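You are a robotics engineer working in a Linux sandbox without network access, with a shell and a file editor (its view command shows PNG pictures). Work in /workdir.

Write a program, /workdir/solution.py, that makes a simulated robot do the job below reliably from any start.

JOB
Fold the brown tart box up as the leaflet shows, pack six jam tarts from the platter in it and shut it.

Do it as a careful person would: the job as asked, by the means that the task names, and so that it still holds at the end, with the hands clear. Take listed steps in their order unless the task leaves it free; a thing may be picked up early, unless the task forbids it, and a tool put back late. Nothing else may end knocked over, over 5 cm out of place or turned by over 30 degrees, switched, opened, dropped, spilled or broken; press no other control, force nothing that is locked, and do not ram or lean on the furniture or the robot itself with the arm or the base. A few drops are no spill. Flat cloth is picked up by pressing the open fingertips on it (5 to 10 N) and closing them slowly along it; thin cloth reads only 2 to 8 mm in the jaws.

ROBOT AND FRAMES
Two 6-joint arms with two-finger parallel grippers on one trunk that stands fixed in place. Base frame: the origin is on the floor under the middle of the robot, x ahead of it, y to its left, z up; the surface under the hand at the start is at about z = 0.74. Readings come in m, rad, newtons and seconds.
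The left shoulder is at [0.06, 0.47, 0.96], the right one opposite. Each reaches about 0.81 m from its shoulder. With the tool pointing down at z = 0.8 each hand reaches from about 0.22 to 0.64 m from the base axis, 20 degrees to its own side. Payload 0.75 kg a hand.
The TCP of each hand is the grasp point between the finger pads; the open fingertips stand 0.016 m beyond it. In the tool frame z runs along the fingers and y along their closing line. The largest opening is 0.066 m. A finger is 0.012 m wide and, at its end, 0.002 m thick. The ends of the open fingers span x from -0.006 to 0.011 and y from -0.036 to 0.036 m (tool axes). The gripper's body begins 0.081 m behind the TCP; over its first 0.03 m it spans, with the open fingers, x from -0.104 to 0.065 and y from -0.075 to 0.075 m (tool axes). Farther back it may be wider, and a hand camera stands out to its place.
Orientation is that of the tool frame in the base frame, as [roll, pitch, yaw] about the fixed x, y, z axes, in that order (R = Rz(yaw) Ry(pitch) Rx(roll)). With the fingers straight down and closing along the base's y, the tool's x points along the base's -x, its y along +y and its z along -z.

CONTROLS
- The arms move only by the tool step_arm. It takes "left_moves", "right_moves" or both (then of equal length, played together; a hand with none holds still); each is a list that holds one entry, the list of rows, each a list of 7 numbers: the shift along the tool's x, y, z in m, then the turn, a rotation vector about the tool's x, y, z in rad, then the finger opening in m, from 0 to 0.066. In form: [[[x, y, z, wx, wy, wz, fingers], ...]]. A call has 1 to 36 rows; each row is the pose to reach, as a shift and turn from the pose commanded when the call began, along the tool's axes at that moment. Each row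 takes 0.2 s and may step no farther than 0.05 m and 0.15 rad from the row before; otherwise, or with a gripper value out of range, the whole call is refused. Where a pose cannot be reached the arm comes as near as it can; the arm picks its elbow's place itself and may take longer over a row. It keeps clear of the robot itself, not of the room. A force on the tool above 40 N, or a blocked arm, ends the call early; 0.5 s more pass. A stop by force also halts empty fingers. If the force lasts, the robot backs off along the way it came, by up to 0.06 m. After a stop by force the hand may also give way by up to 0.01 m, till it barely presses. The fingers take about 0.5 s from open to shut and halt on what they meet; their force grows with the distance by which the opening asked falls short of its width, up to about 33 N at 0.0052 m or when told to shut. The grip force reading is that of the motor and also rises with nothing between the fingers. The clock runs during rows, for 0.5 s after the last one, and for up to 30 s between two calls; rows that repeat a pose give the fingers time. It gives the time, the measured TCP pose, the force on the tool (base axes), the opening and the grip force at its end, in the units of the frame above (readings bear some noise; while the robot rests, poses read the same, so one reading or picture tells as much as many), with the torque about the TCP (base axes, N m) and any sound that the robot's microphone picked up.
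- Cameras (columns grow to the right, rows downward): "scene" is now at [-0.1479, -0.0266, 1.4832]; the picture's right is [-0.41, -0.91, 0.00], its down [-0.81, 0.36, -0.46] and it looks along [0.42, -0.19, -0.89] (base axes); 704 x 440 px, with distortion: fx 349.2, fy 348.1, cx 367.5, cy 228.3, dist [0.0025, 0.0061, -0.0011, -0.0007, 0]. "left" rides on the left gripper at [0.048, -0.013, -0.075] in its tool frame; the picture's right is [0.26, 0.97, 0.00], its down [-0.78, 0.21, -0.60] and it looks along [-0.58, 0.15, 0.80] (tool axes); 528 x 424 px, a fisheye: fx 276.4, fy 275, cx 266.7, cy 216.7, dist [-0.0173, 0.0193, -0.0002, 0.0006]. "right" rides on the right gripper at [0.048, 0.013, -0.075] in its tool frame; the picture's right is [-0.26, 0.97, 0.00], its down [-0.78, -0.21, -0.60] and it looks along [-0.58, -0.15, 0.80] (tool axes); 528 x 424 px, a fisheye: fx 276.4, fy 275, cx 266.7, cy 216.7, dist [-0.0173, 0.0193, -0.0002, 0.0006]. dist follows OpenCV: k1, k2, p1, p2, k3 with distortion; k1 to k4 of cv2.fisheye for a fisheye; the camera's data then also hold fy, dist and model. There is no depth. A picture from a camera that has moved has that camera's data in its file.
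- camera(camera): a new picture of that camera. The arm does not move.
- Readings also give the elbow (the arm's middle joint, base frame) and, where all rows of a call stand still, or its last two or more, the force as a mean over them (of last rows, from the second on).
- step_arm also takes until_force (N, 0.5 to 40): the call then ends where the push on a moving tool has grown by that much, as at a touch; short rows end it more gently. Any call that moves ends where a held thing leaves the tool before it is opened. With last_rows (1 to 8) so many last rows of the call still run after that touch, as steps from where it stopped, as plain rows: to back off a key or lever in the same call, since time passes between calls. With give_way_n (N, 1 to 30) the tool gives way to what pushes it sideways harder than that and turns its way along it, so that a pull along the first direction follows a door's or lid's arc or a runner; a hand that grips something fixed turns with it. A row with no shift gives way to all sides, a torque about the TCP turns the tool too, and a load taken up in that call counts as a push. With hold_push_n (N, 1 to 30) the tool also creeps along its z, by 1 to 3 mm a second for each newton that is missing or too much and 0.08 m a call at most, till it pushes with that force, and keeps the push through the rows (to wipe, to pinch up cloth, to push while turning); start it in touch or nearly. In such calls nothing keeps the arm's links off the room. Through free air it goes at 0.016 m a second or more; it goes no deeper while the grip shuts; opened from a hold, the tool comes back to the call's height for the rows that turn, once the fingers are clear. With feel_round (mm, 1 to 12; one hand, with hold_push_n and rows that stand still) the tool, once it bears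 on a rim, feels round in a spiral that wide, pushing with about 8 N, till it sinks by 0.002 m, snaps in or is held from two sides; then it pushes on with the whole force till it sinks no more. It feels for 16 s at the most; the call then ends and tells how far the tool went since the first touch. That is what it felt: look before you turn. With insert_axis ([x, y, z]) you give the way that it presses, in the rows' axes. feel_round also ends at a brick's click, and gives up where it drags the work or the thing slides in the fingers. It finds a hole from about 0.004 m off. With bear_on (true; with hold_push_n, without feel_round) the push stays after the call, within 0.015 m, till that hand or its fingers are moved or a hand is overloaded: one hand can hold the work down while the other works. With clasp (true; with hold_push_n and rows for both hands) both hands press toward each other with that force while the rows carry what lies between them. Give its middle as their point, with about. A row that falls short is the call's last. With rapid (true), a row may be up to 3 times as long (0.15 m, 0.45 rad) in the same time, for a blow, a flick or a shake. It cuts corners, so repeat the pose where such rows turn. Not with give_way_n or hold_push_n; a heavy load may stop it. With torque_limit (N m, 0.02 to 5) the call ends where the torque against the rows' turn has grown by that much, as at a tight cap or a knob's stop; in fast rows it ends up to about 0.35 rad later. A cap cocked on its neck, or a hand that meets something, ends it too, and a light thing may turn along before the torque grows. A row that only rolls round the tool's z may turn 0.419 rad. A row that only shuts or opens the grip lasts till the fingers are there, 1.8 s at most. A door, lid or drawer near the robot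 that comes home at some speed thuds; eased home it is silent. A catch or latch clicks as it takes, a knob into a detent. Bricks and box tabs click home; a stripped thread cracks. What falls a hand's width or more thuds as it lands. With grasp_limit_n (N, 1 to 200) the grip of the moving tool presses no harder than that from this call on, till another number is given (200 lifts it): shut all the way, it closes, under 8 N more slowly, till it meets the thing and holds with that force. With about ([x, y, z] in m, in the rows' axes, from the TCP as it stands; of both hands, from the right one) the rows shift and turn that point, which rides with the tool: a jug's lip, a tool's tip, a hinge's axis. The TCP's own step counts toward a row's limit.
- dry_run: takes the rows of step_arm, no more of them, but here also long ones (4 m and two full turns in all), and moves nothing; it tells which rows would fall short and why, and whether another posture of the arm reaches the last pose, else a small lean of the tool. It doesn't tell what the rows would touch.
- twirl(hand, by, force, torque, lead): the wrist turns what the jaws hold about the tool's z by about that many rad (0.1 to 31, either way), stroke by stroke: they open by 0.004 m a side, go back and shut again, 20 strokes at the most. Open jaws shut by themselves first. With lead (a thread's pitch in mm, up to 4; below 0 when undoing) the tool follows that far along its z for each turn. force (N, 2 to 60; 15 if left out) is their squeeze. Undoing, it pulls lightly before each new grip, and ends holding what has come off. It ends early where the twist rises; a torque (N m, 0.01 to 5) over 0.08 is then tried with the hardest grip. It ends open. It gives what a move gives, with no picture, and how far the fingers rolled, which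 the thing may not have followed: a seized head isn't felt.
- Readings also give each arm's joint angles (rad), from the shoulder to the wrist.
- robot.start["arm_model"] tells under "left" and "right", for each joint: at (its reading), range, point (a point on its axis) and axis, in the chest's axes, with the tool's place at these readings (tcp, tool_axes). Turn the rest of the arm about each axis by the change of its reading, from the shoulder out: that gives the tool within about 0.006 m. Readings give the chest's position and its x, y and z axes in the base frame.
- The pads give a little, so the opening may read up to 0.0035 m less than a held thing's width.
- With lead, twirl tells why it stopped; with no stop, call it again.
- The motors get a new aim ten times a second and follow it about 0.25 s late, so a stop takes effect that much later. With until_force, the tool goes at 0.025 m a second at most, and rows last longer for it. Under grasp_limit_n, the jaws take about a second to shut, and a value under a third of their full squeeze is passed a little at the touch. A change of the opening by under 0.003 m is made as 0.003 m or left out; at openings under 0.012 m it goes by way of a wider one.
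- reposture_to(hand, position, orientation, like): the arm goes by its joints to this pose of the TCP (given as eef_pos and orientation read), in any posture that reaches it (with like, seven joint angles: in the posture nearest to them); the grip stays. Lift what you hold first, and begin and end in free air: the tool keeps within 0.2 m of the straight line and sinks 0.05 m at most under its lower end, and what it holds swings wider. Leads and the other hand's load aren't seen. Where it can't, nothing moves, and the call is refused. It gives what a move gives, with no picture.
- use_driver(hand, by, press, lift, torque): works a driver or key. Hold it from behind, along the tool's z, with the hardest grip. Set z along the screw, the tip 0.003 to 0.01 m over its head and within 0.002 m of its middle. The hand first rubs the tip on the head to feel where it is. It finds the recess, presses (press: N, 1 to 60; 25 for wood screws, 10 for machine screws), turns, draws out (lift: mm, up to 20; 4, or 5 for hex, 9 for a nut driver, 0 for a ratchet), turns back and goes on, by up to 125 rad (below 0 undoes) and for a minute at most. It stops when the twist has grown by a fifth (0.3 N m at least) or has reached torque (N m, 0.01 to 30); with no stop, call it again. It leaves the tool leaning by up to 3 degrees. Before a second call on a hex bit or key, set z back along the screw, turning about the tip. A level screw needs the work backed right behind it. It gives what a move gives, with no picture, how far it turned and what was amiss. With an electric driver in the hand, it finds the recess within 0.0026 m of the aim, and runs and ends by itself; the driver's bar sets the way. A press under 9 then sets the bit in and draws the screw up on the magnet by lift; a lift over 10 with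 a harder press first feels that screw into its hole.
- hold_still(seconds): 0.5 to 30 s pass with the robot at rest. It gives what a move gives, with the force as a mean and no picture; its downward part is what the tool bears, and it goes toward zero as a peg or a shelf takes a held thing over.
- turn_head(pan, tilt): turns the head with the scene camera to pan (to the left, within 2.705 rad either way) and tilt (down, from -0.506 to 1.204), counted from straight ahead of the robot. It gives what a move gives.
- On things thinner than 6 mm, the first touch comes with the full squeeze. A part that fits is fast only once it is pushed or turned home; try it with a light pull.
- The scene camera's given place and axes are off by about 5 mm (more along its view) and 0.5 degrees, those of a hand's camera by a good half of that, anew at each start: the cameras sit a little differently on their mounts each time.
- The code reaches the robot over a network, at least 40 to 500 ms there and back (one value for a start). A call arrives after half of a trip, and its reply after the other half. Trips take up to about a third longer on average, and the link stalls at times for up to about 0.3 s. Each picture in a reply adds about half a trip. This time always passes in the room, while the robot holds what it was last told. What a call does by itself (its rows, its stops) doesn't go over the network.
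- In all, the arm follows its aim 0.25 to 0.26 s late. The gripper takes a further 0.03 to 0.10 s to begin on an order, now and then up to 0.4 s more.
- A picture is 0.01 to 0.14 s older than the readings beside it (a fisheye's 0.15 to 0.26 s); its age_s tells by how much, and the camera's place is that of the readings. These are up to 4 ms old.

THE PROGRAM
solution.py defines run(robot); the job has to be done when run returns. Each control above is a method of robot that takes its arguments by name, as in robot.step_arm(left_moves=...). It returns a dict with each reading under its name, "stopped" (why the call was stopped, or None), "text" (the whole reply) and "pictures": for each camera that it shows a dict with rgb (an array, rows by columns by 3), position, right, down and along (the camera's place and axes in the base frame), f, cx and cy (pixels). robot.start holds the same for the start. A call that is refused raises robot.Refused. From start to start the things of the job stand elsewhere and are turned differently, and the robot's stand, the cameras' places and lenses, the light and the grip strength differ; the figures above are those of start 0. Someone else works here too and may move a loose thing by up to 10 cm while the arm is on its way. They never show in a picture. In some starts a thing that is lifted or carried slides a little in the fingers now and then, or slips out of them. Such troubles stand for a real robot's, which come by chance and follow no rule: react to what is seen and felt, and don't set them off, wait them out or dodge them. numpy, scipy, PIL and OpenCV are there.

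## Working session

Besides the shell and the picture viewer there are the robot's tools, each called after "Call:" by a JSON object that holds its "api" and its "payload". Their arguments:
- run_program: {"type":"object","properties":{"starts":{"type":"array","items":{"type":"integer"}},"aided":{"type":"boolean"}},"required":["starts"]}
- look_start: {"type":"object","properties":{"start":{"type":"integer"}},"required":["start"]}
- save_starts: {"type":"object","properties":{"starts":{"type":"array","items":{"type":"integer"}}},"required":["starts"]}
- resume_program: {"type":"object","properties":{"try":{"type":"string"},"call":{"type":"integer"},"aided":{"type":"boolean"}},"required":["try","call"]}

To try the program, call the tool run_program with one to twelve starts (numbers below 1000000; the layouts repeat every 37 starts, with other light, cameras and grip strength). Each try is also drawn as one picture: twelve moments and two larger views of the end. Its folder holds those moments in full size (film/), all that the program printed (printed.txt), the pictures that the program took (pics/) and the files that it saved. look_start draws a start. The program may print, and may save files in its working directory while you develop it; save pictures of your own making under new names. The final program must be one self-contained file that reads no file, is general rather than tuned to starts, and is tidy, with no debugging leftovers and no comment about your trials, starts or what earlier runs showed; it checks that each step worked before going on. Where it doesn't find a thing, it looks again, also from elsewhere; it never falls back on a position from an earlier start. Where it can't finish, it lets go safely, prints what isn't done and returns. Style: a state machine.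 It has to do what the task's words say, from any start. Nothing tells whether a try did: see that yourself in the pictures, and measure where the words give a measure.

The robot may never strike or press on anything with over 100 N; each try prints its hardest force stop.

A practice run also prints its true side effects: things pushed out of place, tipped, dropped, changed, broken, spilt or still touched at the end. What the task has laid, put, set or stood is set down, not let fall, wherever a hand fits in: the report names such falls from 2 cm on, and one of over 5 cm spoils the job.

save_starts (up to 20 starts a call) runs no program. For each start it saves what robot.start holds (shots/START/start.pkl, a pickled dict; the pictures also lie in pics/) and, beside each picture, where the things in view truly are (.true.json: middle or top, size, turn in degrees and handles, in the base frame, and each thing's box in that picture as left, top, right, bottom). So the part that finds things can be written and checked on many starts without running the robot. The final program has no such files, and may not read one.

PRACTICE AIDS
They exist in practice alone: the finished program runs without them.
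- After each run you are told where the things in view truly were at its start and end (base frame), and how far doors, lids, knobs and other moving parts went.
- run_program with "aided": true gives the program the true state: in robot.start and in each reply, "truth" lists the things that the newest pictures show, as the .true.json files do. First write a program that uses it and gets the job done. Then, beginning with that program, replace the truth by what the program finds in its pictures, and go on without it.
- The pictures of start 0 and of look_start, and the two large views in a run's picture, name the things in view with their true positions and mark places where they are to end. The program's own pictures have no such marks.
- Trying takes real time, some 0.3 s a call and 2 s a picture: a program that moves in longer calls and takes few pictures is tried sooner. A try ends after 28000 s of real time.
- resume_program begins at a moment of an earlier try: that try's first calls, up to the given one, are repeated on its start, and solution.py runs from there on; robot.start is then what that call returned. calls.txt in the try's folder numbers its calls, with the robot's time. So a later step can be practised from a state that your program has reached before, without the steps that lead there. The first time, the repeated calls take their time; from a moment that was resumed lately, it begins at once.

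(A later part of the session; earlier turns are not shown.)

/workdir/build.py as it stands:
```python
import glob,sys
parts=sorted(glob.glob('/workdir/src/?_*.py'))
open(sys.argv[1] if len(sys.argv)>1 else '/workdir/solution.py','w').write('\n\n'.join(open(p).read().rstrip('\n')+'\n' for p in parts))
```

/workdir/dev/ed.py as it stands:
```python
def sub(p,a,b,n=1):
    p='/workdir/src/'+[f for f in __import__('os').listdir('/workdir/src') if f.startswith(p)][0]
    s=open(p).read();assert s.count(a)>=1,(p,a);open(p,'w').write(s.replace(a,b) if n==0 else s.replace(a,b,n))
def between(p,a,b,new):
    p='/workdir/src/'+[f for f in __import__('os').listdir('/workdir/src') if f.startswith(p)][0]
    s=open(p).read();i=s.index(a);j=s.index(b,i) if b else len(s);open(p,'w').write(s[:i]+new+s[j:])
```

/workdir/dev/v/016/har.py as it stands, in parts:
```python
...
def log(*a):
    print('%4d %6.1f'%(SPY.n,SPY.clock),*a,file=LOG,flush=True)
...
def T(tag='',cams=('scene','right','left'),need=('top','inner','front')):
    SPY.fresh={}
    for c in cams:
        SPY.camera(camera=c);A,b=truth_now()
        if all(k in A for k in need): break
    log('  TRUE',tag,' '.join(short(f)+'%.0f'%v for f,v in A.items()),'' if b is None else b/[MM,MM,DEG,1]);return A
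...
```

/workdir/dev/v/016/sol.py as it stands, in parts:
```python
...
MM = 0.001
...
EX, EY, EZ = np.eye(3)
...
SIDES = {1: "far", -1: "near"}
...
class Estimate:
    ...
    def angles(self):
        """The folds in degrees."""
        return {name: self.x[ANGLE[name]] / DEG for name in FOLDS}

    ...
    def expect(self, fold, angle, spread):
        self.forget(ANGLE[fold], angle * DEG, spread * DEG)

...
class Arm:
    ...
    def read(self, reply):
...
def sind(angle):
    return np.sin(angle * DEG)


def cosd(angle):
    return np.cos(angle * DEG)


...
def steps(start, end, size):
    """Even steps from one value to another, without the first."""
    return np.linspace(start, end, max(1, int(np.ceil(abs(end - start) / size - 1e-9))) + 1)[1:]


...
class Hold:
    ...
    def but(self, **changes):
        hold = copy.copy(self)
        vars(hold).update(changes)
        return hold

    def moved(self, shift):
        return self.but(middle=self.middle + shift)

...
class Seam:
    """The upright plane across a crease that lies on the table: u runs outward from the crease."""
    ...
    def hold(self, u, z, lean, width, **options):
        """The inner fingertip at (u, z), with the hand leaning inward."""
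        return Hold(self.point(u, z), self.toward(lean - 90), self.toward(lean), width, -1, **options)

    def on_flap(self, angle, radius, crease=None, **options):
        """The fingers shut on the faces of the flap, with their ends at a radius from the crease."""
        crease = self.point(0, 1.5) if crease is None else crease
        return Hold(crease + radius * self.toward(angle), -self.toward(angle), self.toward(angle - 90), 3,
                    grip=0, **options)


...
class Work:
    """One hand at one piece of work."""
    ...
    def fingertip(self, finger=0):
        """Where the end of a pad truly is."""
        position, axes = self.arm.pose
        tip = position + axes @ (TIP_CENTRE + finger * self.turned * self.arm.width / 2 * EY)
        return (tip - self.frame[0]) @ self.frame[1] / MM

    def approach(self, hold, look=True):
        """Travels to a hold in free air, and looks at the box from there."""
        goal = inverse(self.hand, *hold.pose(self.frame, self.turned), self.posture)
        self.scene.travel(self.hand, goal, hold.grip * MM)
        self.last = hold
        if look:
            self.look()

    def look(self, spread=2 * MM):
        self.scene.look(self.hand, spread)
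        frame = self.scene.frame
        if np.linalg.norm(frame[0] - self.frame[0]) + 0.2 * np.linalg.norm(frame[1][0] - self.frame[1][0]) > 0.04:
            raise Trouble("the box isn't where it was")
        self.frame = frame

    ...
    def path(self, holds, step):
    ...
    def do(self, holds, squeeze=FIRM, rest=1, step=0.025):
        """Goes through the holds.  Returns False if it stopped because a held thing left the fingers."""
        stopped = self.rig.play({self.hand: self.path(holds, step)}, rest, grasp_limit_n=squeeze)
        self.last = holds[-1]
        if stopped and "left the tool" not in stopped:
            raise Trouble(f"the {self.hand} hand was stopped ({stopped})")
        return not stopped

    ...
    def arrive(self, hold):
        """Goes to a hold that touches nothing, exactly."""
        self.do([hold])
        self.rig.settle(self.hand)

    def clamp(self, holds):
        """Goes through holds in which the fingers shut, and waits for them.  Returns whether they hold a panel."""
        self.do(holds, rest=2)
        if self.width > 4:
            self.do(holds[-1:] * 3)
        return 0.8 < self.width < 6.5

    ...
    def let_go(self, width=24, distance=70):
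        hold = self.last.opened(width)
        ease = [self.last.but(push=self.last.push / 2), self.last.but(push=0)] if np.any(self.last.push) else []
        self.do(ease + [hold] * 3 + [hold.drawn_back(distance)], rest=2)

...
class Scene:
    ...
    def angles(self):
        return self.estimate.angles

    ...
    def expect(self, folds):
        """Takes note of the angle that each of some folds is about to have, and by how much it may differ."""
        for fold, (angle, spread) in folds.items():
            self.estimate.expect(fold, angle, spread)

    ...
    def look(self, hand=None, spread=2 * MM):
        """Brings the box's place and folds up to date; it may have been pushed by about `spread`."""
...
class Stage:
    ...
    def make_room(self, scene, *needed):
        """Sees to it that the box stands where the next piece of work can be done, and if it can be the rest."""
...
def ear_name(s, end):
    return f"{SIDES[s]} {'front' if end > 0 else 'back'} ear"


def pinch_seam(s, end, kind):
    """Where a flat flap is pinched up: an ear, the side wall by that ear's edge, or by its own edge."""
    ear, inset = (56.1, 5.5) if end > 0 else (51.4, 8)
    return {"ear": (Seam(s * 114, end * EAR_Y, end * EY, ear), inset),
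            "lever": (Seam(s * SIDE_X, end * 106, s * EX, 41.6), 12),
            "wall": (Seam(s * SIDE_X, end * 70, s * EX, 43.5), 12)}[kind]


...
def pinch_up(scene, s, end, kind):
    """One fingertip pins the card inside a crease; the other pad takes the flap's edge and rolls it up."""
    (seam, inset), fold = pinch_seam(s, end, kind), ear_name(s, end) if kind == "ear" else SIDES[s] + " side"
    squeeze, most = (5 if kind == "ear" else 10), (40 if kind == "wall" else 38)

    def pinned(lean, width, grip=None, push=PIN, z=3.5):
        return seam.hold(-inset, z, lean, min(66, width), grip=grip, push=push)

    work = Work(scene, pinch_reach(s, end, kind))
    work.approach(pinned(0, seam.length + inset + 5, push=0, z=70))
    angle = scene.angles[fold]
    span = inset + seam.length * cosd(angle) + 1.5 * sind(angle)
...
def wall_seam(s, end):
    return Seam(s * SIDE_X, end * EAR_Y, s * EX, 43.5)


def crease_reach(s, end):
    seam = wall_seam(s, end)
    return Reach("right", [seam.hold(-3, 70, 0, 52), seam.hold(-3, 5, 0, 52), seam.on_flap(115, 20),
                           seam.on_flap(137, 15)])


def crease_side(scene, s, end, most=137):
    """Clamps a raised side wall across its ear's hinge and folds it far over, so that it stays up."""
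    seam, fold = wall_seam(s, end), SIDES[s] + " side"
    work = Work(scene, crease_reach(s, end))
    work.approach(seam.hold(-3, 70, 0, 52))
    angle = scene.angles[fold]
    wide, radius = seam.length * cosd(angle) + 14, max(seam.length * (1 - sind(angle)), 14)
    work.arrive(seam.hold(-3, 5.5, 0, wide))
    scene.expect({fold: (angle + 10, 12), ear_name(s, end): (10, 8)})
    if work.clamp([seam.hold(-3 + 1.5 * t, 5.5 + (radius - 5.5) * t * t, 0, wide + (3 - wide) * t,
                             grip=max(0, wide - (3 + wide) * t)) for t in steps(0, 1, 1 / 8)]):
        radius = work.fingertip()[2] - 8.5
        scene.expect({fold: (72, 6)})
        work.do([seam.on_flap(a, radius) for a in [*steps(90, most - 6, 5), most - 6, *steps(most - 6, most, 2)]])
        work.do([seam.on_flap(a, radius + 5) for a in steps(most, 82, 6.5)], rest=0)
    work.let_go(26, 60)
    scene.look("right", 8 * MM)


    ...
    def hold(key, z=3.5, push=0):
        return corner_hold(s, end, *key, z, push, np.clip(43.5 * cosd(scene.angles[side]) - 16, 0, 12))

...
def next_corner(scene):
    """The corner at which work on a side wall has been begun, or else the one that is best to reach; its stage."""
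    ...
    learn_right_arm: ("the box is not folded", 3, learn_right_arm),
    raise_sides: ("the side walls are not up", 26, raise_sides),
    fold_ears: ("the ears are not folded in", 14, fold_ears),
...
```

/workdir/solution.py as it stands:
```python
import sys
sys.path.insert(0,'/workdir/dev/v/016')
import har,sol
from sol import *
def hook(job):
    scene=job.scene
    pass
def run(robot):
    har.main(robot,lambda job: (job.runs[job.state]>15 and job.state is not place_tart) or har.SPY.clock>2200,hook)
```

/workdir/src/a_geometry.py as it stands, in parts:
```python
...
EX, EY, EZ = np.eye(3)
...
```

```bash
cd /workdir; cat > t/lst.py <<'EOF'
import re,glob,sys
import numpy as np
R=[]
for d in sorted(glob.glob('/workdir/runs/15[1-9]_start*')+glob.glob('/workdir/runs/16*_start*')):
    try: L=open(d+'/log.txt').read().splitlines()
    except: continue
    cur=None; last={}
    for l in L:
        m=re.search(r'> (pinch_up) (\S+) (\S+) (lever)',l)
        if 'fit' in l and 'err' in l:
            last={k:(int(a),int(b)) for k,a,b in re.findall(r'\b([a-z]+)(-?\d+)/(-?\d+)',l)}
            if cur is not None: cur['after']=last
        if m:
            cur=dict(run=d.split('/')[-1],s=int(m.group(2)),e=int(m.group(3)),before=last,after=last,d=[]);R.append(cur)
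        elif '==' in l: cur=None
        elif cur is not None and ' do r' in l:
            mm=re.search(r'miss \[(.*?)\] w\s+([\d.]+)/\S+ sq (\S+) F \[(.*?)\]',l)
            cur['d'].append((np.array(mm.group(1).split(),float),float(mm.group(2)),float(mm.group(3)),np.array(mm.group(4).split(),float)))
out=[]
for c in R:
    n='f' if c['s']>0 else 'n';en=n+('f' if c['e']>0 else 'b')+'e'
    b,a=c['before'].get(n+'s',(0,0))[1],c['after'].get(n+'s',(0,0))[1]
    if len(c['d'])<4: continue
    d=c['d'];sg=np.array([c['s'],c['e'],1])
    out.append((a-b if a<12 else 20,f"{c['run'][:3]}_{c['run'][9:]:3}{n}{'F' if c['e']>0 else 'B'} {b:2}>{a:2} ear{c['before'].get(en,(0,0))[1]}>{c['after'].get(en,(0,0))[1]} m{np.round(d[1][0]*sg,1)} w{d[1][1]} q{d[1][2]:.0f} Fz{d[1][3][2]:.0f} | m{np.round(d[2][0]*sg,1)} w{d[2][1]} q{d[2][2]:.0f} | w{d[3][1]} q{d[3][2]:.0f}"))
for k,s in sorted(out,key=lambda x:x[0]): print(re.sub(' +',' ',s))
EOF
python t/lst.py | awk 'NR<=46 || NR%3==0'
```

```text
151_17 nB 0> 0 ear19>18 m[-0.1 0. -0.4] w51.5 q10 Fz16 | m[-2.6 -0.4 -1.8] w40.6 q0 | w27.0 q0
151_8 nB 0> 0 ear20>20 m[ 0.1 0.3 -0.5] w51.5 q10 Fz15 | m[ 2.4 0.4 -1.9] w40.6 q0 | w27.4 q0
152_17 fB 0> 0 ear21>20 m[-0.5 0.2 -0.3] w54.6 q9 Fz19 | m[-2.7 0.5 -1.4] w44.7 q0 | w33.8 q0
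152_23 nB 0> 0 ear21>20 m[ 1.2 0.2 -0.7] w52.3 q8 Fz17 | m[-0.6 0.6 -2.1] w41.8 q0 | w28.8 q0
152_25 nB 0> 0 ear20>19 m[ 0.4 0. -0.2] w51.1 q9 Fz15 | m[-1.8 -0.1 -2.1] w39.5 q0 | w27.6 q0
155_37 fF 0> 0 ear19>18 m[-0.5 -1.6 -0.6] w54.2 q8 Fz19 | m[-2.5 -1.5 -1.7] w43.8 q0 | w32.0 q0
155_37 fF 0> 0 ear18>18 m[-0.1 -0.5 -0.5] w53.0 q8 Fz19 | m[-1.6 -0.5 -1.4] w42.3 q0 | w29.1 q0
155_37 fF 0> 0 ear18>17 m[-0.8 0.4 -0.4] w54.0 q9 Fz17 | m[-2.7 0. -1.6] w41.8 q0 | w28.6 q0
155_37 nF 0> 0 ear19>19 m[ 0.5 -1.6 -0.3] w51.5 q8 Fz16 | m[-2.2 -1.6 -1.8] w39.6 q0 | w25.7 q0
155_37 nF 0> 0 ear19>18 m[ 0.2 0.1 -0.4] w52.1 q9 Fz15 | m[-2.5 0.1 -1.5] w40.6 q0 | w27.2 q0
155_49 fB 5> 5 ear15>14 m[-0.2 0.2 -0.8] w50.3 q8 Fz19 | m[ 2.9 1.7 -1.4] w41.1 q4 | w27.3 q0
155_59 fB 0> 0 ear18>18 m[ 0.9 -0. 0.9] w55.4 q8 Fz20 | m[-3.9 0.3 -1. ] w43.7 q0 | w32.0 q0
155_59 fB 0> 0 ear18>18 m[0.5 0.1 0.4] w55.4 q8 Fz22 | m[-3.7 0.7 -1.2] w44.5 q0 | w33.5 q0
155_59 fB 0> 0 ear18>18 m[1.9 0. 0.8] w53.4 q8 Fz18 | m[-1.8 0.6 -0.7] w43.3 q0 | w30.8 q0
152_32 fB 5> 6 ear19>18 m[-0.3 0.6 -0.7] w51.8 q9 Fz17 | m[ 0.4 1.5 -1.8] w40.0 q0 | w26.7 q0
152_5 fB 0> 2 ear20>19 m[-0.1 0.3 0.1] w54.1 q8 Fz19 | m[-3. 0.8 -1.6] w42.2 q0 | w30.4 q0
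155_37 fF 3> 5 ear18>18 m[0.5 0.5 0.1] w51.7 q8 Fz17 | m[-0.4 -0.4 -1.4] w41.1 q0 | w29.3 q0
155_50 fB 6> 8 ear19>19 m[ 0.7 0.3 -0.6] w54.0 q10 Fz21 | m[ 1.1 1.1 -0.7] w46.2 q7 | w33.6 q0
155_37 fF 0> 3 ear17>18 m[-0.6 0.9 -0.1] w53.5 q9 Fz17 | m[-1.6 0.1 -1.4] w41.6 q0 | w29.8 q0
152_25 nB 0> 4 ear19>19 m[ 1. 0.6 -0.3] w50.0 q9 Fz15 | m[3.2 0.2 0.2] w47.9 q8 | w33.9 q0
151_22 fB 0> 5 ear21>20 m[-0.7 -0.3 0.2] w52.9 q9 Fz19 | m[ 2.4 0.4 -0. ] w45.0 q6 | w30.1 q0
151_5 fB 0> 5 ear20>19 m[ 1.3 -0.4 0.1] w51.2 q9 Fz19 | m[3.7 0.7 0.6] w47.4 q7 | w34.6 q0
152_32 fB 0> 5 ear20>19 m[-1.3 0.5 -0.7] w52.4 q8 Fz18 | m[ 0.4 0.9 -1.6] w40.3 q0 | w26.4 q0
155_36 nB 0> 5 ear13>17 m[ 1.2 1.6 -0.6] w52.2 q9 Fz16 | m[ 2. 1.7 -0. ] w50.4 q8 | w38.5 q0
155_49 fB 0> 5 ear13>15 m[-0.8 0.1 -1.1] w52.4 q8 Fz19 | m[ 1.4 1. -0.4] w47.5 q5 | w33.8 q0
152_0 fF 0> 6 ear13>17 m[-1.2 0.3 -0.9] w53.4 q8 Fz17 | m[ 1. -0.5 -1.8] w43.0 q0 | w30.4 q0
152_24 fB 0> 6 ear21>20 m[-0.2 -0. -0. ] w51.2 q10 Fz20 | m[ 0.7 0.8 -1.2] w38.5 q0 | w28.0 q0
155_37 nF 0> 6 ear18>18 m[-0.4 1.1 -0.4] w52.9 q8 Fz17 | m[ 0.6 -0.2 -1.4] w41.3 q0 | w27.1 q0
155_50 fB 0> 6 ear20>19 m[-1.1 1.2 -0.8] w56.1 q9 Fz18 | m[-1. 1.4 -0.5] w52.2 q6 | w39.6 q0
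151_18 nB 0> 8 ear19>15 m[-0. 0.6 -0. ] w52.8 q8 Fz16 | m[0.5 0.8 0.5] w50.7 q10 | w36.5 q0
152_31 fB 0> 8 ear21>19 m[-1.9 3.7 -0.7] w55.0 q8 Fz20 | m[-2.4 3.7 0. ] w53.4 q8 | w42.1 q4
152_33 fB 0> 8 ear19>18 m[-1.4 0.8 -1.4] w53.6 q9 Fz17 | m[-0.2 0.7 -0.5] w51.6 q9 | w39.6 q0
155_56 fB 0> 8 ear21>21 m[-0.7 1.3 -0.1] w52.2 q9 Fz21 | m[ 2.9 2.3 -0. ] w43.5 q6 | w40.0 q5
152_17 fB 0> 9 ear20>20 m[-1.4 0.5 -0.2] w54.1 q9 Fz22 | m[-0.9 0.7 -0. ] w52.5 q8 | w39.0 q0
151_15 fB 0>10 ear20>19 m[-1.4 0.6 0.5] w53.2 q9 Fz18 | m[-0.8 1.5 0.5] w51.4 q8 | w37.9 q0
155_68 fB 0>10 ear20>17 m[-0.6 0.5 -0.7] w52.9 q9 Fz18 | m[ 3.2 1.4 -1.1] w44.9 q5 | w40.0 q4
151_16 fB 0>11 ear20>19 m[-1.3 0.7 -1. ] w52.3 q9 Fz18 | m[ 1.6 1. -1.1] w48.0 q6 | w41.3 q5
151_2 fB 0>11 ear20>19 m[-0.9 -0.2 -0.3] w53.3 q9 Fz18 | m[1.3 0.7 0.3] w47.1 q5 | w42.0 q4
152_23 fB 0>11 ear20>21 m[-0.8 0.8 -0.4] w54.2 q8 Fz20 | m[0.7 1.2 0.1] w50.6 q8 | w44.9 q4
151_15 nB 0>18 ear19>19 m[ 2.6 1.3 -0.9] w47.9 q9 Fz9 | m[ 5.2 0.3 -0.3] w46.0 q9 | w44.2 q2
151_16 nB 0>14 ear21>20 m[ 0.2 0.5 -0.9] w52.6 q10 Fz15 | m[ 0.6 0.3 -0.5] w50.6 q8 | w45.1 q6
151_17 nB 0>13 ear18>16 m[-0. 0.9 -0.5] w51.2 q9 Fz16 | m[0.9 0.4 0. ] w49.4 q8 | w43.7 q6
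151_18 fB 0>16 ear20>20 m[0.2 0.4 0. ] w53.1 q9 Fz20 | m[0.4 0.5 0.7] w50.7 q8 | w45.1 q6
151_18 nB 8>19 ear15>15 m[2. 0.6 0.2] w45.9 q3 Fz24 | m[ 9.8 1.2 -3.3] w36.5 q10 | w36.3 q5
151_2 nB 0>16 ear14>15 m[ 2.1 1.5 -0.5] w51.9 q9 Fz15 | m[ 2.9 1. -0.1] w49.8 q10 | w44.1 q6
151_20 fB 0>16 ear21>21 m[-0.4 0.1 -0.3] w53.3 q10 Fz18 | m[1.4 0.7 0. ] w48.7 q7 | w46.2 q4
151_21 fB 0>16 ear21>21 m[-0.6 0.2 -0.6] w52.5 q9 Fz18 | m[ 1.5 1.1 -0.9] w45.0 q7 | w43.2 q5
151_22 fB 5>18 ear20>21 m[ 0.6 -0.1 0.3] w49.6 q9 Fz18 | m[ 4.5 1.3 -0.1] w42.1 q6 | w40.9 q4
151_5 nB 0>15 ear21>21 m[ 0.1 -0.7 -0.2] w51.5 q9 Fz15 | m[ 0.8 -1. 0.4] w50.2 q8 | w46.4 q4
151_6 fB 0>16 ear20>21 m[-1.1 0.3 -0.6] w54.6 q11 Fz18 | m[ 0. 1. -0.8] w47.7 q7 | w46.2 q4
152_0 fF 6>12 ear17>13 m[-1.2 -1.3 -1. ] w52.4 q9 Fz18 | m[ 0.9 -1.3 -1.7] w43.6 q0 | w31.4 q0
152_23 nB 0>18 ear20>20 m[ 1. -0.2 -0.6] w53.3 q8 Fz21 | m[ 0.2 -0.2 -0.1] w51.1 q8 | w48.0 q5
152_25 fB 0>13 ear20>22 m[-1. 0. -0.7] w53.2 q8 Fz19 | m[1. 0.4 0.2] w49.0 q7 | w43.7 q4
152_28 fB 0>13 ear20>16 m[-0.5 0.2 -0.8] w54.4 q8 Fz19 | m[ 1.5 0.8 -0.4] w49.3 q6 | w44.4 q4
152_31 fB 8>19 ear19>22 m[-0.9 0.7 -0.1] w51.1 q8 Fz19 | m[2.4 1.3 0.1] w44.5 q6 | w37.8 q5
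152_32 nB 0>15 ear20>19 m[ 0.6 0.2 -0.3] w53.6 q8 Fz20 | m[ 1.3 -0.5 0.1] w50.5 q7 | w47.1 q5
152_5 fB 2>13 ear19>21 m[-0.5 0.9 -0.1] w54.4 q8 Fz22 | m[0.7 1.7 0.5] w49.3 q7 | w42.9 q5
155_33 fB 0>15 ear20>20 m[-0.9 1.1 -1.2] w53.0 q9 Fz17 | m[ 1.1 0.9 -0.1] w49.6 q8 | w44.4 q4
155_35 nB 12>30 ear20>20 m[ 0.9 0.5 -0. ] w52.1 q8 Fz17 | m[ 0.7 0.7 -0.2] w48.2 q8 | w42.9 q7
155_36 nB 5>25 ear17>18 m[ 1.2 1.5 -0.3] w50.8 q9 Fz16 | m[ 2.1 1.3 -0.2] w47.9 q10 | w45.0 q5
155_49 fB 5>12 ear14>15 m[-0.7 -0. -0.9] w51.3 q9 Fz20 | m[ 1.9 0.9 -0.1] w48.1 q6 | w41.1 q5
155_50 fB 8>12 ear19>20 m[ 0.5 0.9 -0.6] w53.4 q10 Fz17 | m[ 0.2 1.7 -1.4] w43.8 q5 | w41.1 q4
155_59 nB 0>16 ear20>20 m[-0.8 0.4 -0.7] w53.0 q8 Fz14 | m[-0.9 0.2 0.1] w51.1 q8 | w46.4 q5
155_68 nB 0>15 ear19>19 m[ 0.1 0.5 -0.4] w53.1 q8 Fz20 | m[0.3 0. 0.4] w51.3 q8 | w45.3 q6
```

```bash
cd /workdir; cat mk.py; cat src/i_scene.py; ls runs/155_start59/ck | head -20
```

```text
"""python mk.py ['until expr'] ['hook code'] : writes a practice solution.py that runs the present sources under the harness"""
import glob,os,sys,shutil
n=len(glob.glob('/workdir/dev/v/*'));d='/workdir/dev/v/%03d'%n;os.makedirs(d)
os.system('python /workdir/build.py %s/sol.py'%d);[shutil.copy(f,d) for f in ['/workdir/dev/har.py']+glob.glob('/workdir/dev/x[0-9]*.py')]
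until=sys.argv[1] if len(sys.argv)>1 and sys.argv[1] else 'False';hook=sys.argv[2] if len(sys.argv)>2 else 'pass'
open('/workdir/solution.py','w').write('import sys\nsys.path.insert(0,%r)\nimport har,sol\nfrom sol import *\ndef hook(job):\n    scene=job.scene\n    %s\ndef run(robot):\n    har.main(robot,lambda job: %s,hook)\n'%(d,hook.replace('\n','\n    '),until));print(d)
# ---------------------------------------------------------------- what stands on the table

PARK = {hand: inverse(hand, np.array([0.30, 0.47 * SIDE[hand], 1.07]), DOWN) for hand in HANDS}
GAZES = ((0.42, -0.14), (0.42, -0.4), (0.42, 0.12))         # spots on the bench that the head turns to
REFOLD = {"top": 3, "lid": 4}       # how much less than the other folds these may change unforeseen


class Scene:
    """The box, the things around it, and the ways between them."""

    def __init__(self, robot):
        self.rig = Rig(robot)
        self.estimate = self.rig.estimate
        self.platter = self.leaflet = None
        self.tarts = []
        self.pushed = set()     # the things that have been pushed aside
        self.bench_from = (0.245, -0.72)        # the box is safe on the bench this near and this far to the right
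        self.clamp = None       # the left hand's work while it holds the front wall together
        self.stage = None       # the stage of the work that the box has been placed for
        self.cramped = False    # whether no one place suits all of that stage
        self.steady = None      # the left hand's work while it holds the box down, and the count of stops before it

    @property
    def frame(self):
        return table_frame(self.estimate.place)

    @property
    def angles(self):
        return self.estimate.angles

    @property
    def things(self):
        """What stands on the bench beside the box."""
        return ([thing for thing in (self.platter, self.leaflet) if thing]
                + [Tart(spot) for spot in self.tarts if not self.holds(spot)])

    @property
    def obstacles(self):
        return [SHOULDER_PLATE] + self.things + [Tart(spot) for spot in self.tarts if self.holds(spot)]

    def holds(self, spot):
        """Whether a spot lies within the box."""
        return abs(self.in_box_frame(spot)[:2]).max() < 90

    def in_box_frame(self, point):
        origin, axes = self.frame
        return (point - origin) @ axes / MM

    def expect(self, folds):
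        """Takes note of the angle that each of some folds is about to have, and by how much it may differ."""
        for fold, (angle, spread) in folds.items():
            self.estimate.expect(fold, angle, spread)

    def other_arm(self, hand):
        arm = self.rig.arms[OTHER[hand]]
        return arm_points(arm.hand, arm.true_joints, arm.width)

    def travel(self, hand, goal, grip=None):
        arm = self.rig.arms[hand]
        blocks = self.obstacles + [TABLE] + box_blocks(self.estimate.poses())
        route = find_route(hand, arm.aimed_joints, goal, max(arm.width, grip or 0), blocks, self.other_arm(hand))
        stopped = self.rig.play({hand: [(q, grip, 0) for q in route]}, rest=2, grasp_limit_n=FIRM)
        if stopped:
            raise Trouble(f"the {hand} hand was stopped on its way ({stopped})")

    def park(self, *hands):
        if "left" in hands:
            self.let_box_go()
        for hand in hands:
            if abs(self.rig.arms[hand].aimed_joints - PARK[hand]).max() > 0.2:
                self.travel(hand, PARK[hand], OPEN)

    def let_box_go(self):
        if self.steady:
            (work, _), self.steady = self.steady, None
            work.lift_off(90)

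    def withdraw(self):
        """Lets go of everything and draws both hands back, whatever they were doing."""
        self.steady = None
        for hand in HANDS[::-1]:
            arm = self.rig.arms[hand]
            position, axes = arm.pose
            if position[2] > TABLE_Z + 0.14 and arm.squeeze < 2:
                continue
            arm.aim = arm.joints.copy()
            grip = min(OPEN, arm.width + 0.018)
            path = [(arm.aimed_joints, grip, 0)] * 3
            for shift in (0.02 * EZ - 0.07 * axes[:, 2], -0.07 * axes[:, 2], 0.06 * EZ, 0.02 * EZ):
                way = follow(hand, arm.aimed_joints, line((position, axes), (position + shift, axes), 0.015))
                if way:
                    path += [(q, grip, 0) for q in way]
                    break
            for _ in range(2):
                if not self.rig.play({hand: path}, rest=2, grasp_limit_n=FIRM):
                    break
        for hand, arm in self.rig.arms.items():
            if arm.pose[0][2] > TABLE_Z + 0.06:
                self.rig.reposture(hand, arm.aimed_joints)

    def see_things(self, picture):
        """Places the platter, its tarts and the leaflet, as far as a picture shows them plainly."""
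        score, centre, yaw = find_platter(picture)
        if score > 0.55:
            self.platter = Block((*centre, TABLE_Z), rot_z(yaw), (*PLATTER_HALF, PLATTER_HEIGHT))
            spots = find_tarts(picture, centre - 0.17, centre + 0.17, TABLE_Z + PLATTER_HEIGHT)
            self.tarts = [spot for spot in spots if self.platter.distance(spot) < 0.005][:6]
        score, foot, yaw = find_leaflet(picture)
        if score > 0.25:
            axes, (width, height) = leaflet_axes(yaw), LEAFLET_SIZE
            self.leaflet = Block((*foot, TABLE_Z) + axes @ (0.042, 0, height / 2), axes,
                                 (0.05, width / 2 + 0.005, height / 2 + 0.005))

    def look(self, hand=None, spread=2 * MM):
        """Brings the box's place and folds up to date; it may have been pushed by about `spread`."""
        self.estimate.loosen_box(spread)
        doubts = {fold: self.estimate.doubt(fold) for fold in FOLDS}
        pictures = [self.rig.picture(camera) for camera in ("scene", hand) if camera]
        fit = self.match(pictures)
        for gaze in GAZES:
            if fit:
                break
            self.withdraw()
            self.park(*HANDS)
            self.rig.turn_head(gaze)
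            fit = self.match([self.rig.picture("scene")])
            self.rig.turn_head(GAZES[0])
            if fit and hand:
                raise Trouble("the box was out of sight")
        if not fit:
            raise Trouble("the box can't be found")
        fit = self.review(fit)
        for fold, doubt in doubts.items():
            if len(fit.pictures) == 1 and doubt > 4:        # the scene camera alone doesn't settle a fold
                self.expect({fold: (self.angles[fold], 0.8 * doubt)})
        self.estimate.last_seen = self.angles
        return fit

    def review(self, fit):
        """Looks over the whole range of each fold whose panel the pictures don't bear out."""
        estimate = self.estimate
        for fold in FOLDS:
            if fit.support(fold) < 0.3:
                found, angles = (estimate.x, estimate.cov), estimate.angles
                fit.undo()
                self.expect({name: (angles[name], 22) for name in carried_by(fold) if fit.support(name) < 0.3})
                other = Fit(estimate, fit.pictures)
                if other.support(fold) > 0.45 and other.score > fit.score + 7:
                    fit = other
                else:
                    estimate.x, estimate.cov = found
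        return fit

    def match(self, pictures):
        """Fits the box as it is expected, or else as moved or as folded otherwise; None if nothing fits."""
        estimate = self.estimate
        near = Fit(estimate, pictures)
        if len(pictures) > 1 and near.agreement()[1] < 0.5:
            near.undo()
            near = Fit(estimate, pictures[:1])
        if near.agreement()[0] > 0.75:
            return near
        best, found, share = near, (estimate.x, estimate.cov), np.nan_to_num(near.agreement()[0])
        for refold, shift in ((False, True), (True, False), (True, True)):
            misfits = [fold for fold in FOLDS if refold and best.agreement(carried_by(fold))[0] < 0.55]
            if share > 0.75 or refold and not misfits:
                break
            near.undo()
            if shift:
                estimate.put_box(search_box(estimate, pictures[0]), 5 * MM)
            for fold in misfits:
                estimate.expect(fold, estimate.angles[fold], max(estimate.doubt(fold), REFOLD.get(fold, 12)))
            fit = Fit(estimate, pictures)
            if fit.agreement()[0] > max(0.55, share + 0.1):
                best, found, share = fit, (estimate.x, estimate.cov), fit.agreement()[0]
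        if share > 0.5:
            estimate.x, estimate.cov = found
            return best
        near.undo()
        return None
0000_0.0_survey.pkl
0006_7.4_learn_right_arm.pkl
0041_53.0_raise_sides.pkl
0053_71.1_raise_sides.pkl
0065_89.4_raise_sides.pkl
0077_105.9_raise_sides.pkl
0103_138.8_raise_sides.pkl
0125_164.9_raise_sides.pkl
0150_193.8_raise_sides.pkl
0170_217.8_raise_sides.pkl
0192_244.2_raise_sides.pkl
0216_272.7_raise_sides.pkl
0237_298.2_raise_sides.pkl
0261_330.9_raise_sides.pkl
0288_371.8_raise_sides.pkl
0315_412.9_raise_sides.pkl
0329_433.3_raise_sides.pkl
0341_450.2_raise_sides.pkl
0353_466.4_raise_sides.pkl
```

```bash
cd /workdir; cat > dev/x22.py <<'EOF'
import har,sol
from sol import *
def trial(job,variant):
    scene=job.scene;s,end=-1,-1
    corner,stage=next_corner(scene);stage.make_room(scene,crease_reach(s,end))
    seam, fold = wall_seam(s, end), SIDES[s] + " side"
    work = Work(scene, crease_reach(s, end))
    work.approach(seam.hold(-3, 70, 0, 52))
    angle = scene.angles[fold]
    wide, radius = seam.length * cosd(angle) + 14, max(seam.length * (1 - sind(angle)), 14)
    z0=5.5
    if variant==1: radius=7
    if variant==2: z0,radius=11,24
    work.arrive(seam.hold(-3, z0, 0, wide))
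    scene.expect({fold: (angle + 10, 12), ear_name(s, end): (10, 8)})
    ok=work.clamp([seam.hold(-3 + 1.5 * t, z0 + (radius - z0) * t * t, 0, wide + (3 - wide) * t,
                             grip=max(0, wide - (3 + wide) * t)) for t in steps(0, 1, 1 / 8)])
    har.log(ok,har.SPY.last['text'][:900]);har.T('clamp',cams=('right','scene'),need=('none',))
    h=work.last
    if variant==0:
        work.do([h.but(grip=12)]*3);work.do([h]*5);har.T('retrigger',cams=('right',))
        work.do([h.moved(6*EZ)]*4);har.T('up',cams=('right',))
        work.do([h.moved(-3*EZ),h.moved(-7*EZ)]+[h.moved(-7*EZ)]*3);har.T('down',cams=('right',))
        work.do([h]*2)
    most=137
    radius = work.fingertip()[2] - 8.5
    scene.expect({fold: (72, 6)})
    work.do([seam.on_flap(a, radius) for a in [*steps(90, 110, 5)]]);har.T('110',cams=('right',))
    work.do([seam.on_flap(a, radius) for a in [*steps(110, most - 6, 5), most - 6, *steps(most - 6, most, 2)]]);har.T('137',cams=('right',))
    work.do([seam.on_flap(a, radius + 5) for a in steps(most, 82, 6.5)], rest=0)
    work.let_go(26, 60)
    scene.look("right", 8 * MM)
EOF
python mk.py "True" "import x22
x22.trial(job,0)"
```

```text
/workdir/dev/v/017
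```

Call:
{"api": "resume_program", "payload": {"try": "155_start59", "call": 150, "aided": true}}

```text
start 59: the program ran to its end; ended at 244 s after 40 calls; force stops 0; side effects: none; picture: runs/156_start59/film.png
truly, at the start (base frame, m): brown tart box middle [0.427, -0.218, 0.741], turned -175.0 degrees; jam tart middle [0.397, 0.181, 0.761], turned -56.0 degrees; brown tart box inside top [0.427, -0.22, 0.743], turned -175.0 degrees; jam tart middle [0.548, 0.06, 0.761], turned -58.0 degrees; jam tart middle [0.463, 0.078, 0.761], turned -82.0 degrees; jam tart middle [0.57, 0.143, 0.761], turned -22.0 degrees; jam tart middle [0.374, 0.101, 0.761], turned -68.0 degrees; jam tart middle [0.479, 0.164, 0.761], turned -98.0 degrees; brown tart box right side middle [0.31, -0.23, 0.741], turned to 0.0 degrees (shut 90.0, open 0.0); platter middle [0.472, 0.122, 0.745], turned -103.0 degrees; brown tart box front wall middle [0.416, -0.096, 0.741], turned to -0.0 degrees (shut 90.0, open 0.0); brown tart box right front ear middle [0.298, -0.105, 0.741], turned to 0.0 degrees (shut 90.0, open 0.0); brown tart box wall top middle [0.413, -0.071, 0.741], turned to 0.0 degrees (shut 90.0, open 0.0); brown tart box inner wall middle [0.411, -0.047, 0.741], turned to 0.0 degrees (shut 90.0, open 0.0); brown tart box right back ear middle [0.321, -0.352, 0.741], turned to 0.0 degrees (shut 90.0, open 0.0); brown tart box back wall middle [0.439, -0.341, 0.741], turned to -0.0 degrees (shut 90.0, open 0.0)
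truly, at the end (base frame, m): brown tart box middle [0.395, -0.21, 0.742], turned -171.0 degrees; jam tart middle [0.397, 0.181, 0.761], turned -56.0 degrees; brown tart box inside top [0.395, -0.212, 0.743], turned -171.0 degrees; jam tart middle [0.548, 0.06, 0.761], turned -58.0 degrees; jam tart middle [0.463, 0.078, 0.761], turned -82.0 degrees; jam tart middle [0.57, 0.143, 0.761], turned -22.0 degrees; jam tart middle [0.374, 0.101, 0.761], turned -68.0 degrees; jam tart middle [0.479, 0.164, 0.761], turned -98.0 degrees; brown tart box right back ear middle [0.314, -0.347, 0.763], turned to 8.7 degrees (shut 90.0, open 0.0); brown tart box right side middle [0.291, -0.227, 0.761], turned to 66.9 degrees (shut 90.0, open 0.0); brown tart box back wall middle [0.414, -0.332, 0.742], turned to -0.1 degrees (shut 90.0, open 0.0); brown tart box right lid wing middle [0.325, -0.468, 0.742], turned to 0.0 degrees (shut 90.0, open 0.0); brown tart box lid middle [0.432, -0.449, 0.741], turned to 0.1 degrees (shut 90.0, open 0.0); brown tart box right front ear middle [0.272, -0.103, 0.761], turned to -0.0 degrees (shut 90.0, open 0.0); brown tart box left back ear middle [0.53, -0.313, 0.742], turned to 0.3 degrees (shut 90.0, open 0.0); brown tart box left side middle [0.512, -0.192, 0.742], turned to 0.7 degrees (shut 90.0, open 0.0)
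truly, parts that move: brown tart box right side turns from 90 (shut) to 0 (open) degrees: 0 at the start, 0 to 129.2 on the way, 66.9 at the end; brown tart box front wall turns from 90 (shut) to 0 (open) degrees: -0 at the start, -0 to 0.1 on the way, 0 at the end; brown tart box right front ear turns from 90 (shut) to 0 (open) degrees: 0 at the start, 0 to 0 on the way, -0 at the end; brown tart box wall top turns from 90 (shut) to 0 (open) degrees: 0 at the start, 0 to 0 on the way, 0 at the end; brown tart box inner wall turns from 90 (shut) to 0 (open) degrees: 0 at the start, 0 to 0 on the way, 0 at the end; brown tart box right back ear turns from 90 (shut) to 0 (open) degrees: 0 at the start, 0 to 45.9 on the way, 8.7 at the end; brown tart box back wall turns from 90 (shut) to 0 (open) degrees: -0 at the start, -0.2 to 0.3 on the way, -0.1 at the end; brown tart box left side turns from 90 (shut) to 0 (open) degrees: 0 at the start, 0 to 0.7 on the way, 0.7 at the end
```

```bash
cd /workdir; tail -42 runs/156_start59/log.txt | cut -c1-330; ls runs/156_start59/pics
```

```text
 172  220.3     do r clamp 1375 miss [0.1 1.2 0.9] w 5.1/0 sq 4 F [-1.  0. -2.]
 172  220.3 True clock: 220.3
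left_eef_pos: [0.2956, 0.4713, 1.0675]
left_orientation: [3.137, -0.008, -3.14]
left_ft_force: [1.1, 0.5, -0.3]
left_mean force: [-0.33, 0.01, 0.24]
left_torque: [-0.04, -0.01, 0.01]
left_grip_width: 0.0659
left_gripper_force: 0.1
left_joint angles: [-0.002, -0.401, 0.0, 1.946, -0.005, 1.607, -0.002]
left_elbow: [-0.0021, 0.4698, 1.2589]
right_eef_pos: [0.317, -0.3256, 0.772]
right_orientation: [-3.113, 0.044, 1.782]
right_ft_force: [-0.7, 0.0, -1.2]
right_mean force: [-0.89, 0.25, -1.78]
right_torque: [-0.07, -0.14, -0.03]
right_grip_width: 0.0051
right_gripper_force: 3.9
right_joint angles: [0.532, 0.307, 0.0, 2.29, -0.056, 0.585, 1.941]
right_elbow: [0.1869, -0.395, 1.228]
right joints allow a turn about the tool's z of: [1.047, -4.887]
chest position: [0.0001, -0.0, 0.9599]
chest axes: [[1.0, 0.0, 0.0], [0.0, 1.0, 0.0], [0.0, 0.0, 1.0]]
head pan, tilt: [-0.241, 0.899]
 174  220.3   TRUE clamp nbe4 ns78 bac0 nw0 lid0 fbe0 nfe-0 fs0 [ 398. -207.    9.    2.]
 175  222.5     do r trial 21 miss [1.1 1.  2.1] w 11.3/12 sq 4 F [-1.  1. -1.]
 176  229.2     do r trial 21 miss [2.6 1.5 2.5] w 3.9/0 sq 10 F [-0.  1. -0.]
 177  229.2   TRUE retrigger nbe4 ns80 bac0 nw0 lid0 fbe0 nfe-0 fs1 [ 400. -208.    9.    2.]
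 178  231.0     do r trial 22 miss [2.7 0.3 2.1] w 3.9/0 sq 10 F [ 1.  0. -2.]
 179  231.0   TRUE up nbe4 ns79 bac-0 nw0 lid0 fbe0 nfe-0 fs1 [ 400. -208.    9.    3.]
 180  233.0     do r trial 23 miss [ 1.9 -0.2  2. ] w 3.9/0 sq 9 F [-1. -1. 11.]
 181  233.0   TRUE down nbe4 ns82 bac0 nw0 lid-0 fbe0 nfe-0 fs1 [ 399. -209.    9.    0.]
 182  234.4     do r trial 24 miss [ 0.4 -1.2  0.2] w 3.9/0 sq 10 F [ 1.  0. -2.]
 183  236.0     do r trial 28 miss [1.  0.2 2.4] w 3.9/0 sq 9 F [-2. -1.  6.]
 184  236.0   TRUE 110 nbe4 bac0 ns102 nw0 lid-0 fbe0 nfe-0 fs1 [ 398. -209.    9.    0.]
 185  238.8     do r trial 29 miss [2.2 0.1 3.1] w 3.9/0 sq 9 F [-1. -1.  8.]
 186  238.8   TRUE 137 nbe1 bac-0 ns129 nw0 lid0 fbe0 fs1 nfe-0 [ 398. -209.    9.    0.]
 187  241.4     do r trial 30 miss [-0.6 -1.3 -0.8] w 2.7/0 sq 6 F [ 3.  0. -2.]
 188  243.8     do r let_go 1386 miss [-0.7 -1.4 -0.9] w 25.7/26 sq 0 F [-0. -0. -2.]
 190  243.8   fit sr [99. 97.] at [ 403.6 -208.2    8.7] err [ 8.6  1.8 -0.3]  ns66/67 nbe9/9
 190  243.8 == raise_sides
 190  243.8 stopped by harness
178_right.json
178_right.png
180_scene.json
180_scene.png
181_right.json
181_right.png
190_scene.json
190_scene.png
191_right.json
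191_right.png
193_scene.json
193_scene.png
194_right.json
194_right.png
202_right.json
202_right.png
203_scene.json
203_scene.png
206_right.json
206_right.png
208_right.json
208_right.png
211_right.json
211_right.png
214_right.json
214_right.png
216_right.json
216_right.png
219_scene.json
219_scene.png
220_right.json
220_right.png
```

```bash
cd /workdir; python - <<'EOF'
import sys; sys.path.insert(0,'/workdir/dev')
from ed import *
sub('k','''def pinch_seam(s, end, kind):
    """Where a flat flap is pinched up: an ear, the side wall by that ear's edge, or by its own edge."""
    ear, inset = (56.1, 5.5) if end > 0 else (51.4, 8)
    return {"ear": (Seam(s * 114, end * EAR_Y, end * EY, ear), inset),
            "lever": (Seam(s * SIDE_X, end * 106, s * EX, 41.6), 12),''','''# How far from its hinge an ear's edge is taken, try by try: it stands higher farther out, but gives way more.
LEVERS = (8.6, 10.2, 11.8)


def pinch_seam(s, end, kind, lever=LEVERS[0]):
    """Where a flat flap is pinched up: an ear, the side wall by that ear's edge, or by its own edge."""
    ear, inset = (56.1, 5.5) if end > 0 else (51.4, 8)
    return {"ear": (Seam(s * 114, end * EAR_Y, end * EY, ear), inset),
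            "lever": (Seam(s * SIDE_X, end * (EAR_Y + lever), s * EX, 41.6), 12),''')
sub('k','''    (seam, inset), fold = pinch_seam(s, end, kind), ear_name(s, end) if kind == "ear" else SIDES[s] + " side"
''','''    seam, inset = pinch_seam(s, end, kind, LEVERS[scene.pinches[s, kind] % len(LEVERS)])
    scene.pinches[s, kind] += 1
    fold = ear_name(s, end) if kind == "ear" else SIDES[s] + " side"
''')
sub('k','''                             grip=max(0, wide - (3 + wide) * t)) for t in steps(0, 1, 1 / 8)]):
        radius = work''','''                             grip=max(0, wide - (3 + wide) * t)) for t in steps(0, 1, 1 / 8)], widest=10):
        radius = work''')
sub('h','''    def clamp(self, holds):''','''    def clamp(self, holds, widest=6.5):''')
sub('h','''0.8 < self.width < 6.5''','''0.8 < self.width < widest''')
sub('i','''        self.pushed = set()     # the things that have been pushed aside
''','''        self.pushed = set()     # the things that have been pushed aside
        self.pinches = collections.Counter()    # how often each side wall has been pinched, and in which way
''')
sub('o','''"the side walls are not up", 26''','''"the side walls are not up", 36''')
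EOF
head -24 src/a_geometry.py; cat src/l_front.py
```

```text
import copy
import itertools

import cv2
import numpy as np
from scipy.linalg import block_diag
from scipy.spatial import cKDTree
from scipy.spatial.transform import Rotation

# ---------------------------------------------------------------- geometry

MM = 0.001
DEG = np.pi / 180
EX, EY, EZ = np.eye(3)
TABLE_Z = 0.74


def unit(v):
    v = np.asarray(v, float)
    return v / (np.linalg.norm(v, axis=-1, keepdims=True) + 1e-12)


def cross(a, b):
    a, b = np.asarray(a), np.asarray(b)
# ---------------------------------------------------------------- the double front wall

# The left hand rolls the curled flap up and over with one fingertip, pushes the near side wall in with the other,
# and then turns about the first until it stands astride the wall.  A row holds the front, top and inner folds,
# the fingertip's radius on the inner wall and its x, the hand's lean outward and sideways, its twist, the opening,
# the push on the inner wall and the push across the box.
ROLL = np.array([(15, 1, 57, 17.5, -66, 37, 10, 2, 66, 0, 0),
                 (19, 3, 75, 17.5, -66, 33, 16, 6, 66, 2.3, 0),
                 (32, 5, 84, 17.5, -66, 26, 26, 13, 66, 4, 0),
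                 (60, 6, 87, 18, -65, 16, 34, 18, 66, 4.5, 0),
                 (61, 6, 87, 18, -62, 16, 36, 18, 42, 4.5, 1.2),
                 (90, 6, 88, 20, -62, 16, 34, 18, 42, 5, 1.2),
                 (90, 9, 105, 22, -62, 17, 28, 20, 41, 7, 1.2),
                 (90, 9, 107, 23, -62, 18, 24, 15, 62, 7, 0),
                 (90, 9, 107, 23, -62, 22, 18, -30, 66, 7, 0),
                 (90, 9, 107, 23, -62, 26, 14, -90, 66, 7, 0),
                 (90, 9, 110, 23, -62, 27, 14, -90, 34, 7, 0)])
# Then it closes on the wall: the top and inner folds, the radius, the leans, the outer pad's gap and the push.
TUCK = np.array([(9, 110, 25, 27, 14, 4, 7), (15, 130, 26, 22, 15, 1, 8), (30, 135, 26, 13, 18, 0, 8),
                 (57, 123, 26, 5, 21, 1, 7), (57, 123, 22, 4, 21, 1, 10)])


def on_inner_wall(front, top, inner, radius):
    """The y and z of a point on the inner wall's outer face."""
    total = front + top + inner
    return ((FRONT_Y, 1.5) + 43 * heading(front) + 6.8 * heading(front + top) + radius * heading(total)
            + 1.5 * heading(total - 90))


def roll_hold(front, top, inner, radius, x, out, side, twist, width, push, across, lead=0):
    total = front + top + inner
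    along, closing = -unit([-np.tan(side * DEG), np.tan(out * DEG), 1]), rot_z(twist * DEG) @ EX
    normal = np.r_[0, heading(total - 90)]
    tip = np.r_[x, on_inner_wall(front, top, inner, radius)]
    tip += (lead + 5 * abs(tool_axes(along, closing)[:, 0] @ normal)) * normal
    return Hold(tip, along, closing, width, 1, push=np.r_[across, push * heading(min(total + 78, 262))])


def tuck_hold(top, inner, radius, out, side, gap, push):
    (y, z), (along, closing) = on_inner_wall(90, top, inner, radius), leaning(out, side)
    return Hold((-62, y, z), along, -closing, (FRONT_Y + 1.5 + gap - y) / cosd(out), 1, push=-push * EZ)


def astride(width, x=-50, z=9, gap=0, out=7, side=23, **options):
    """The left fingers astride the front wall, with the outer pad's end at a gap from it."""
    along, closing = leaning(out, side)
    return Hold((x, FRONT_Y + 1.5 + gap, z), along, -closing, width, -1, **options)


def ridge_hold(z, push=0):
    """Both right fingertips side by side on the front wall's top."""
    return Hold((48, FRONT_Y - 4.7, z), -unit([np.tan(6 * DEG), np.tan(2 * DEG), 1]), rot_z(122 * DEG) @ EY, 12,
                push=push)


def far_side_reach(y, lean):
    first = side_hold(1, 78, y, lean, 13).opened(26)
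    return Reach("right", [first.drawn_back(55), first, side_hold(1, 91, y, lean, 13)])


FAR_SIDE = Choice(far_side_reach, ((-35, -18), (-45, -25), (-30, -35)))


def front_reaches():
    """The right hand on the far side wall, the left one on the front flap, the right one on the ridge."""
    first = roll_hold(*ROLL[0], lead=12)
    return [FAR_SIDE,
            Reach("left", [first.drawn_back(55), first] + [roll_hold(*row) for row in ROLL[2:]]
                  + [tuck_hold(*TUCK[-1]), astride(10, out=3), astride(38, gap=6), astride(30, gap=6).drawn_back(70)]),
            Reach("right", [ridge_hold(100), ridge_hold(45)])]


def through(rows, hold, count=5):
    return [hold(*row) for a, b in zip(rows, rows[1:]) for row in [*blend(a, b, count), b]]


def roll_rows(angles):
    """The rows of the roll, begun from the folds as they stand."""
    rows = ROLL.copy()
    rows[0, :3] = [angles[fold] for fold in ("front", "top", "inner")]
    rows[1:, :3] = np.maximum(rows[1:, :3], rows[0, :3] + (2, 0, 8))
    for lean in (5, 6, 7):
        rows[:3, lean] = np.interp(rows[:3, :3].sum(1), ROLL[:4, :3].sum(1), ROLL[:4, lean])
    return rows


def roll_front_wall(scene):
    """Raises the front wall over the ears and folds its inner wall down; returns the left hand, which clamps both."""
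    grip, reach = FAR_SIDE.pick(scene)

    def far_side_hold(angle):
        return side_hold(1, angle, *grip, 13, push=36)

    scene.park("left")
    right, side = Work(scene, reach), max(scene.angles["far side"] + 4, 75)
    first = far_side_hold(min(side, scene.angles["far side"] + 8))
    right.approach(first.opened(26).drawn_back(55))
    right.arrive(first.opened(26))
    right.take_card(first)
    right.do([far_side_hold(side)] * 2, rest=2)

    left = Work(scene, front_reaches()[1])
    left.approach(roll_hold(*roll_rows(scene.angles)[0], lead=12).drawn_back(55))
    rows = roll_rows(scene.angles)
    left.arrive(roll_hold(*rows[0], lead=12))
    scene.expect({"front": (50, 15), "top": (15, 15), "inner": (70, 18), "near side": (scene.angles["near side"], 6),
                  **{ear_name(s, 1): (scene.angles[ear_name(s, 1)] + 4, 6) for s in SIDES}})
    left.do(through(rows[:4], roll_hold, 4))
    right.frame = left.frame
    right.do([far_side_hold(a) for a in steps(side, 91, 5)])
    lag = 0.0       # how much farther in the hand is sent, so that its fingertip stays well on the inner wall
    for part, count in ((rows[3:6], 4), (rows[5:7], 4), (rows[6:9], 5), (rows[8:], 5)):
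        holds = through(part, roll_hold, count)
        left.do([hold.moved(-lag * EY) for hold in holds])
        miss = left.fingertip() - holds[-1].middle
        if miss[2] < -8:
            left.let_go(66, 55)
            raise Slip("the left hand slid off the inner wall")
        lag = np.clip(lag + miss[1] + 2, 0, 7)
    left.do(through(TUCK[:4], tuck_hold), 12)
    last = tuck_hold(*TUCK[-1])
    left.do([last.but(grip=19)] * 2 + [last.but(grip=0)] * 5)
    for _ in range(5):
        if left.width > 10.5:
            left.do([last.but(grip=0)] * 5)
    if not 7 < left.width < 17:
        raise Trouble("the inner wall didn't fold down against the front wall")
    right.do([far_side_hold(90)], rest=0)
    right.let_go(26, 55)
    scene.expect({"front": (90, 1), "top": (55, 3), "inner": (123, 3), "far side": (88, 2), "near side": (87, 2),
                  "far front ear": (90, 1), "near front ear": (90, 1)})
    return left


class RidgePress:
    """The right hand pressing on the front wall's narrow top, steered so that it stays there."""

    def __init__(self, scene):
        self.work, self.offset = Work(scene, front_reaches()[2]), np.zeros(3)
        self.work.approach(ridge_hold(100), look=False)

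    def land(self):
        self.work.look(5 * MM)
        self.work.arrive(ridge_hold(57))
        self.offset[:] = 0
        self.press(12, 22, 30)

    def press(self, *pushes):
        for push in pushes:
            hold = ridge_hold(47.5, push)
            self.work.do([hold.moved(self.offset)] * 2)
            tip = self.work.fingertip()
            if tip[2] < 42:
                self.work.do([hold.but(push=0).moved(-8 * EY), ridge_hold(100)], rest=2)
                raise Slip("the right hand slid off the front wall")
            self.offset[:2] = np.clip(self.offset[:2] - 0.8 * (tip - hold.middle)[:2], -5, 5)

    def lift(self):
        self.work.do([ridge_hold(47.5, 16).moved(self.offset), ridge_hold(52), ridge_hold(100)], rest=2)


def latch_front_wall(scene, left):
    """Works the tabs down into their slots; True once they have clicked home.

    While the right hand presses, each squeeze of the left brings the tabs over the slots and each easing lets
    them sink."""
    ridge, firm = RidgePress(scene), astride(9.8, out=3, grip=0)
    scene.rig.heard = ""
    for landing in range(3):
        try:
            ridge.land()
            left.frame = scene.frame
            if landing == 0:
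                width = left.width + 6
                left.do([astride(width, -62, 24, out=4, side=21)] * 3)
                left.do([astride(width, x, z, 1, 3, push=-5 * EZ) for x, z in ((-56, 16), (-50, 9))], rest=2)
            for pushes in ((37, 44), (44,), (48,), (52,), (52,)):
                if "click" not in scene.rig.heard:
                    left.do([firm] * 6)
                    ridge.press(*pushes)
                    left.do([astride(12, out=3)] * 4)
            if "click" in scene.rig.heard:
                left.do([astride(30, gap=8)] * 3)
                ridge.press(48, 54)
                ridge.lift()
                left.do([astride(30, gap=8).drawn_back(70)], rest=2)
                return True
            left.do([firm] * 6)
            ridge.lift()
        except Slip:
            left.do([left.last.but(grip=0)] * 4)
    return False
```

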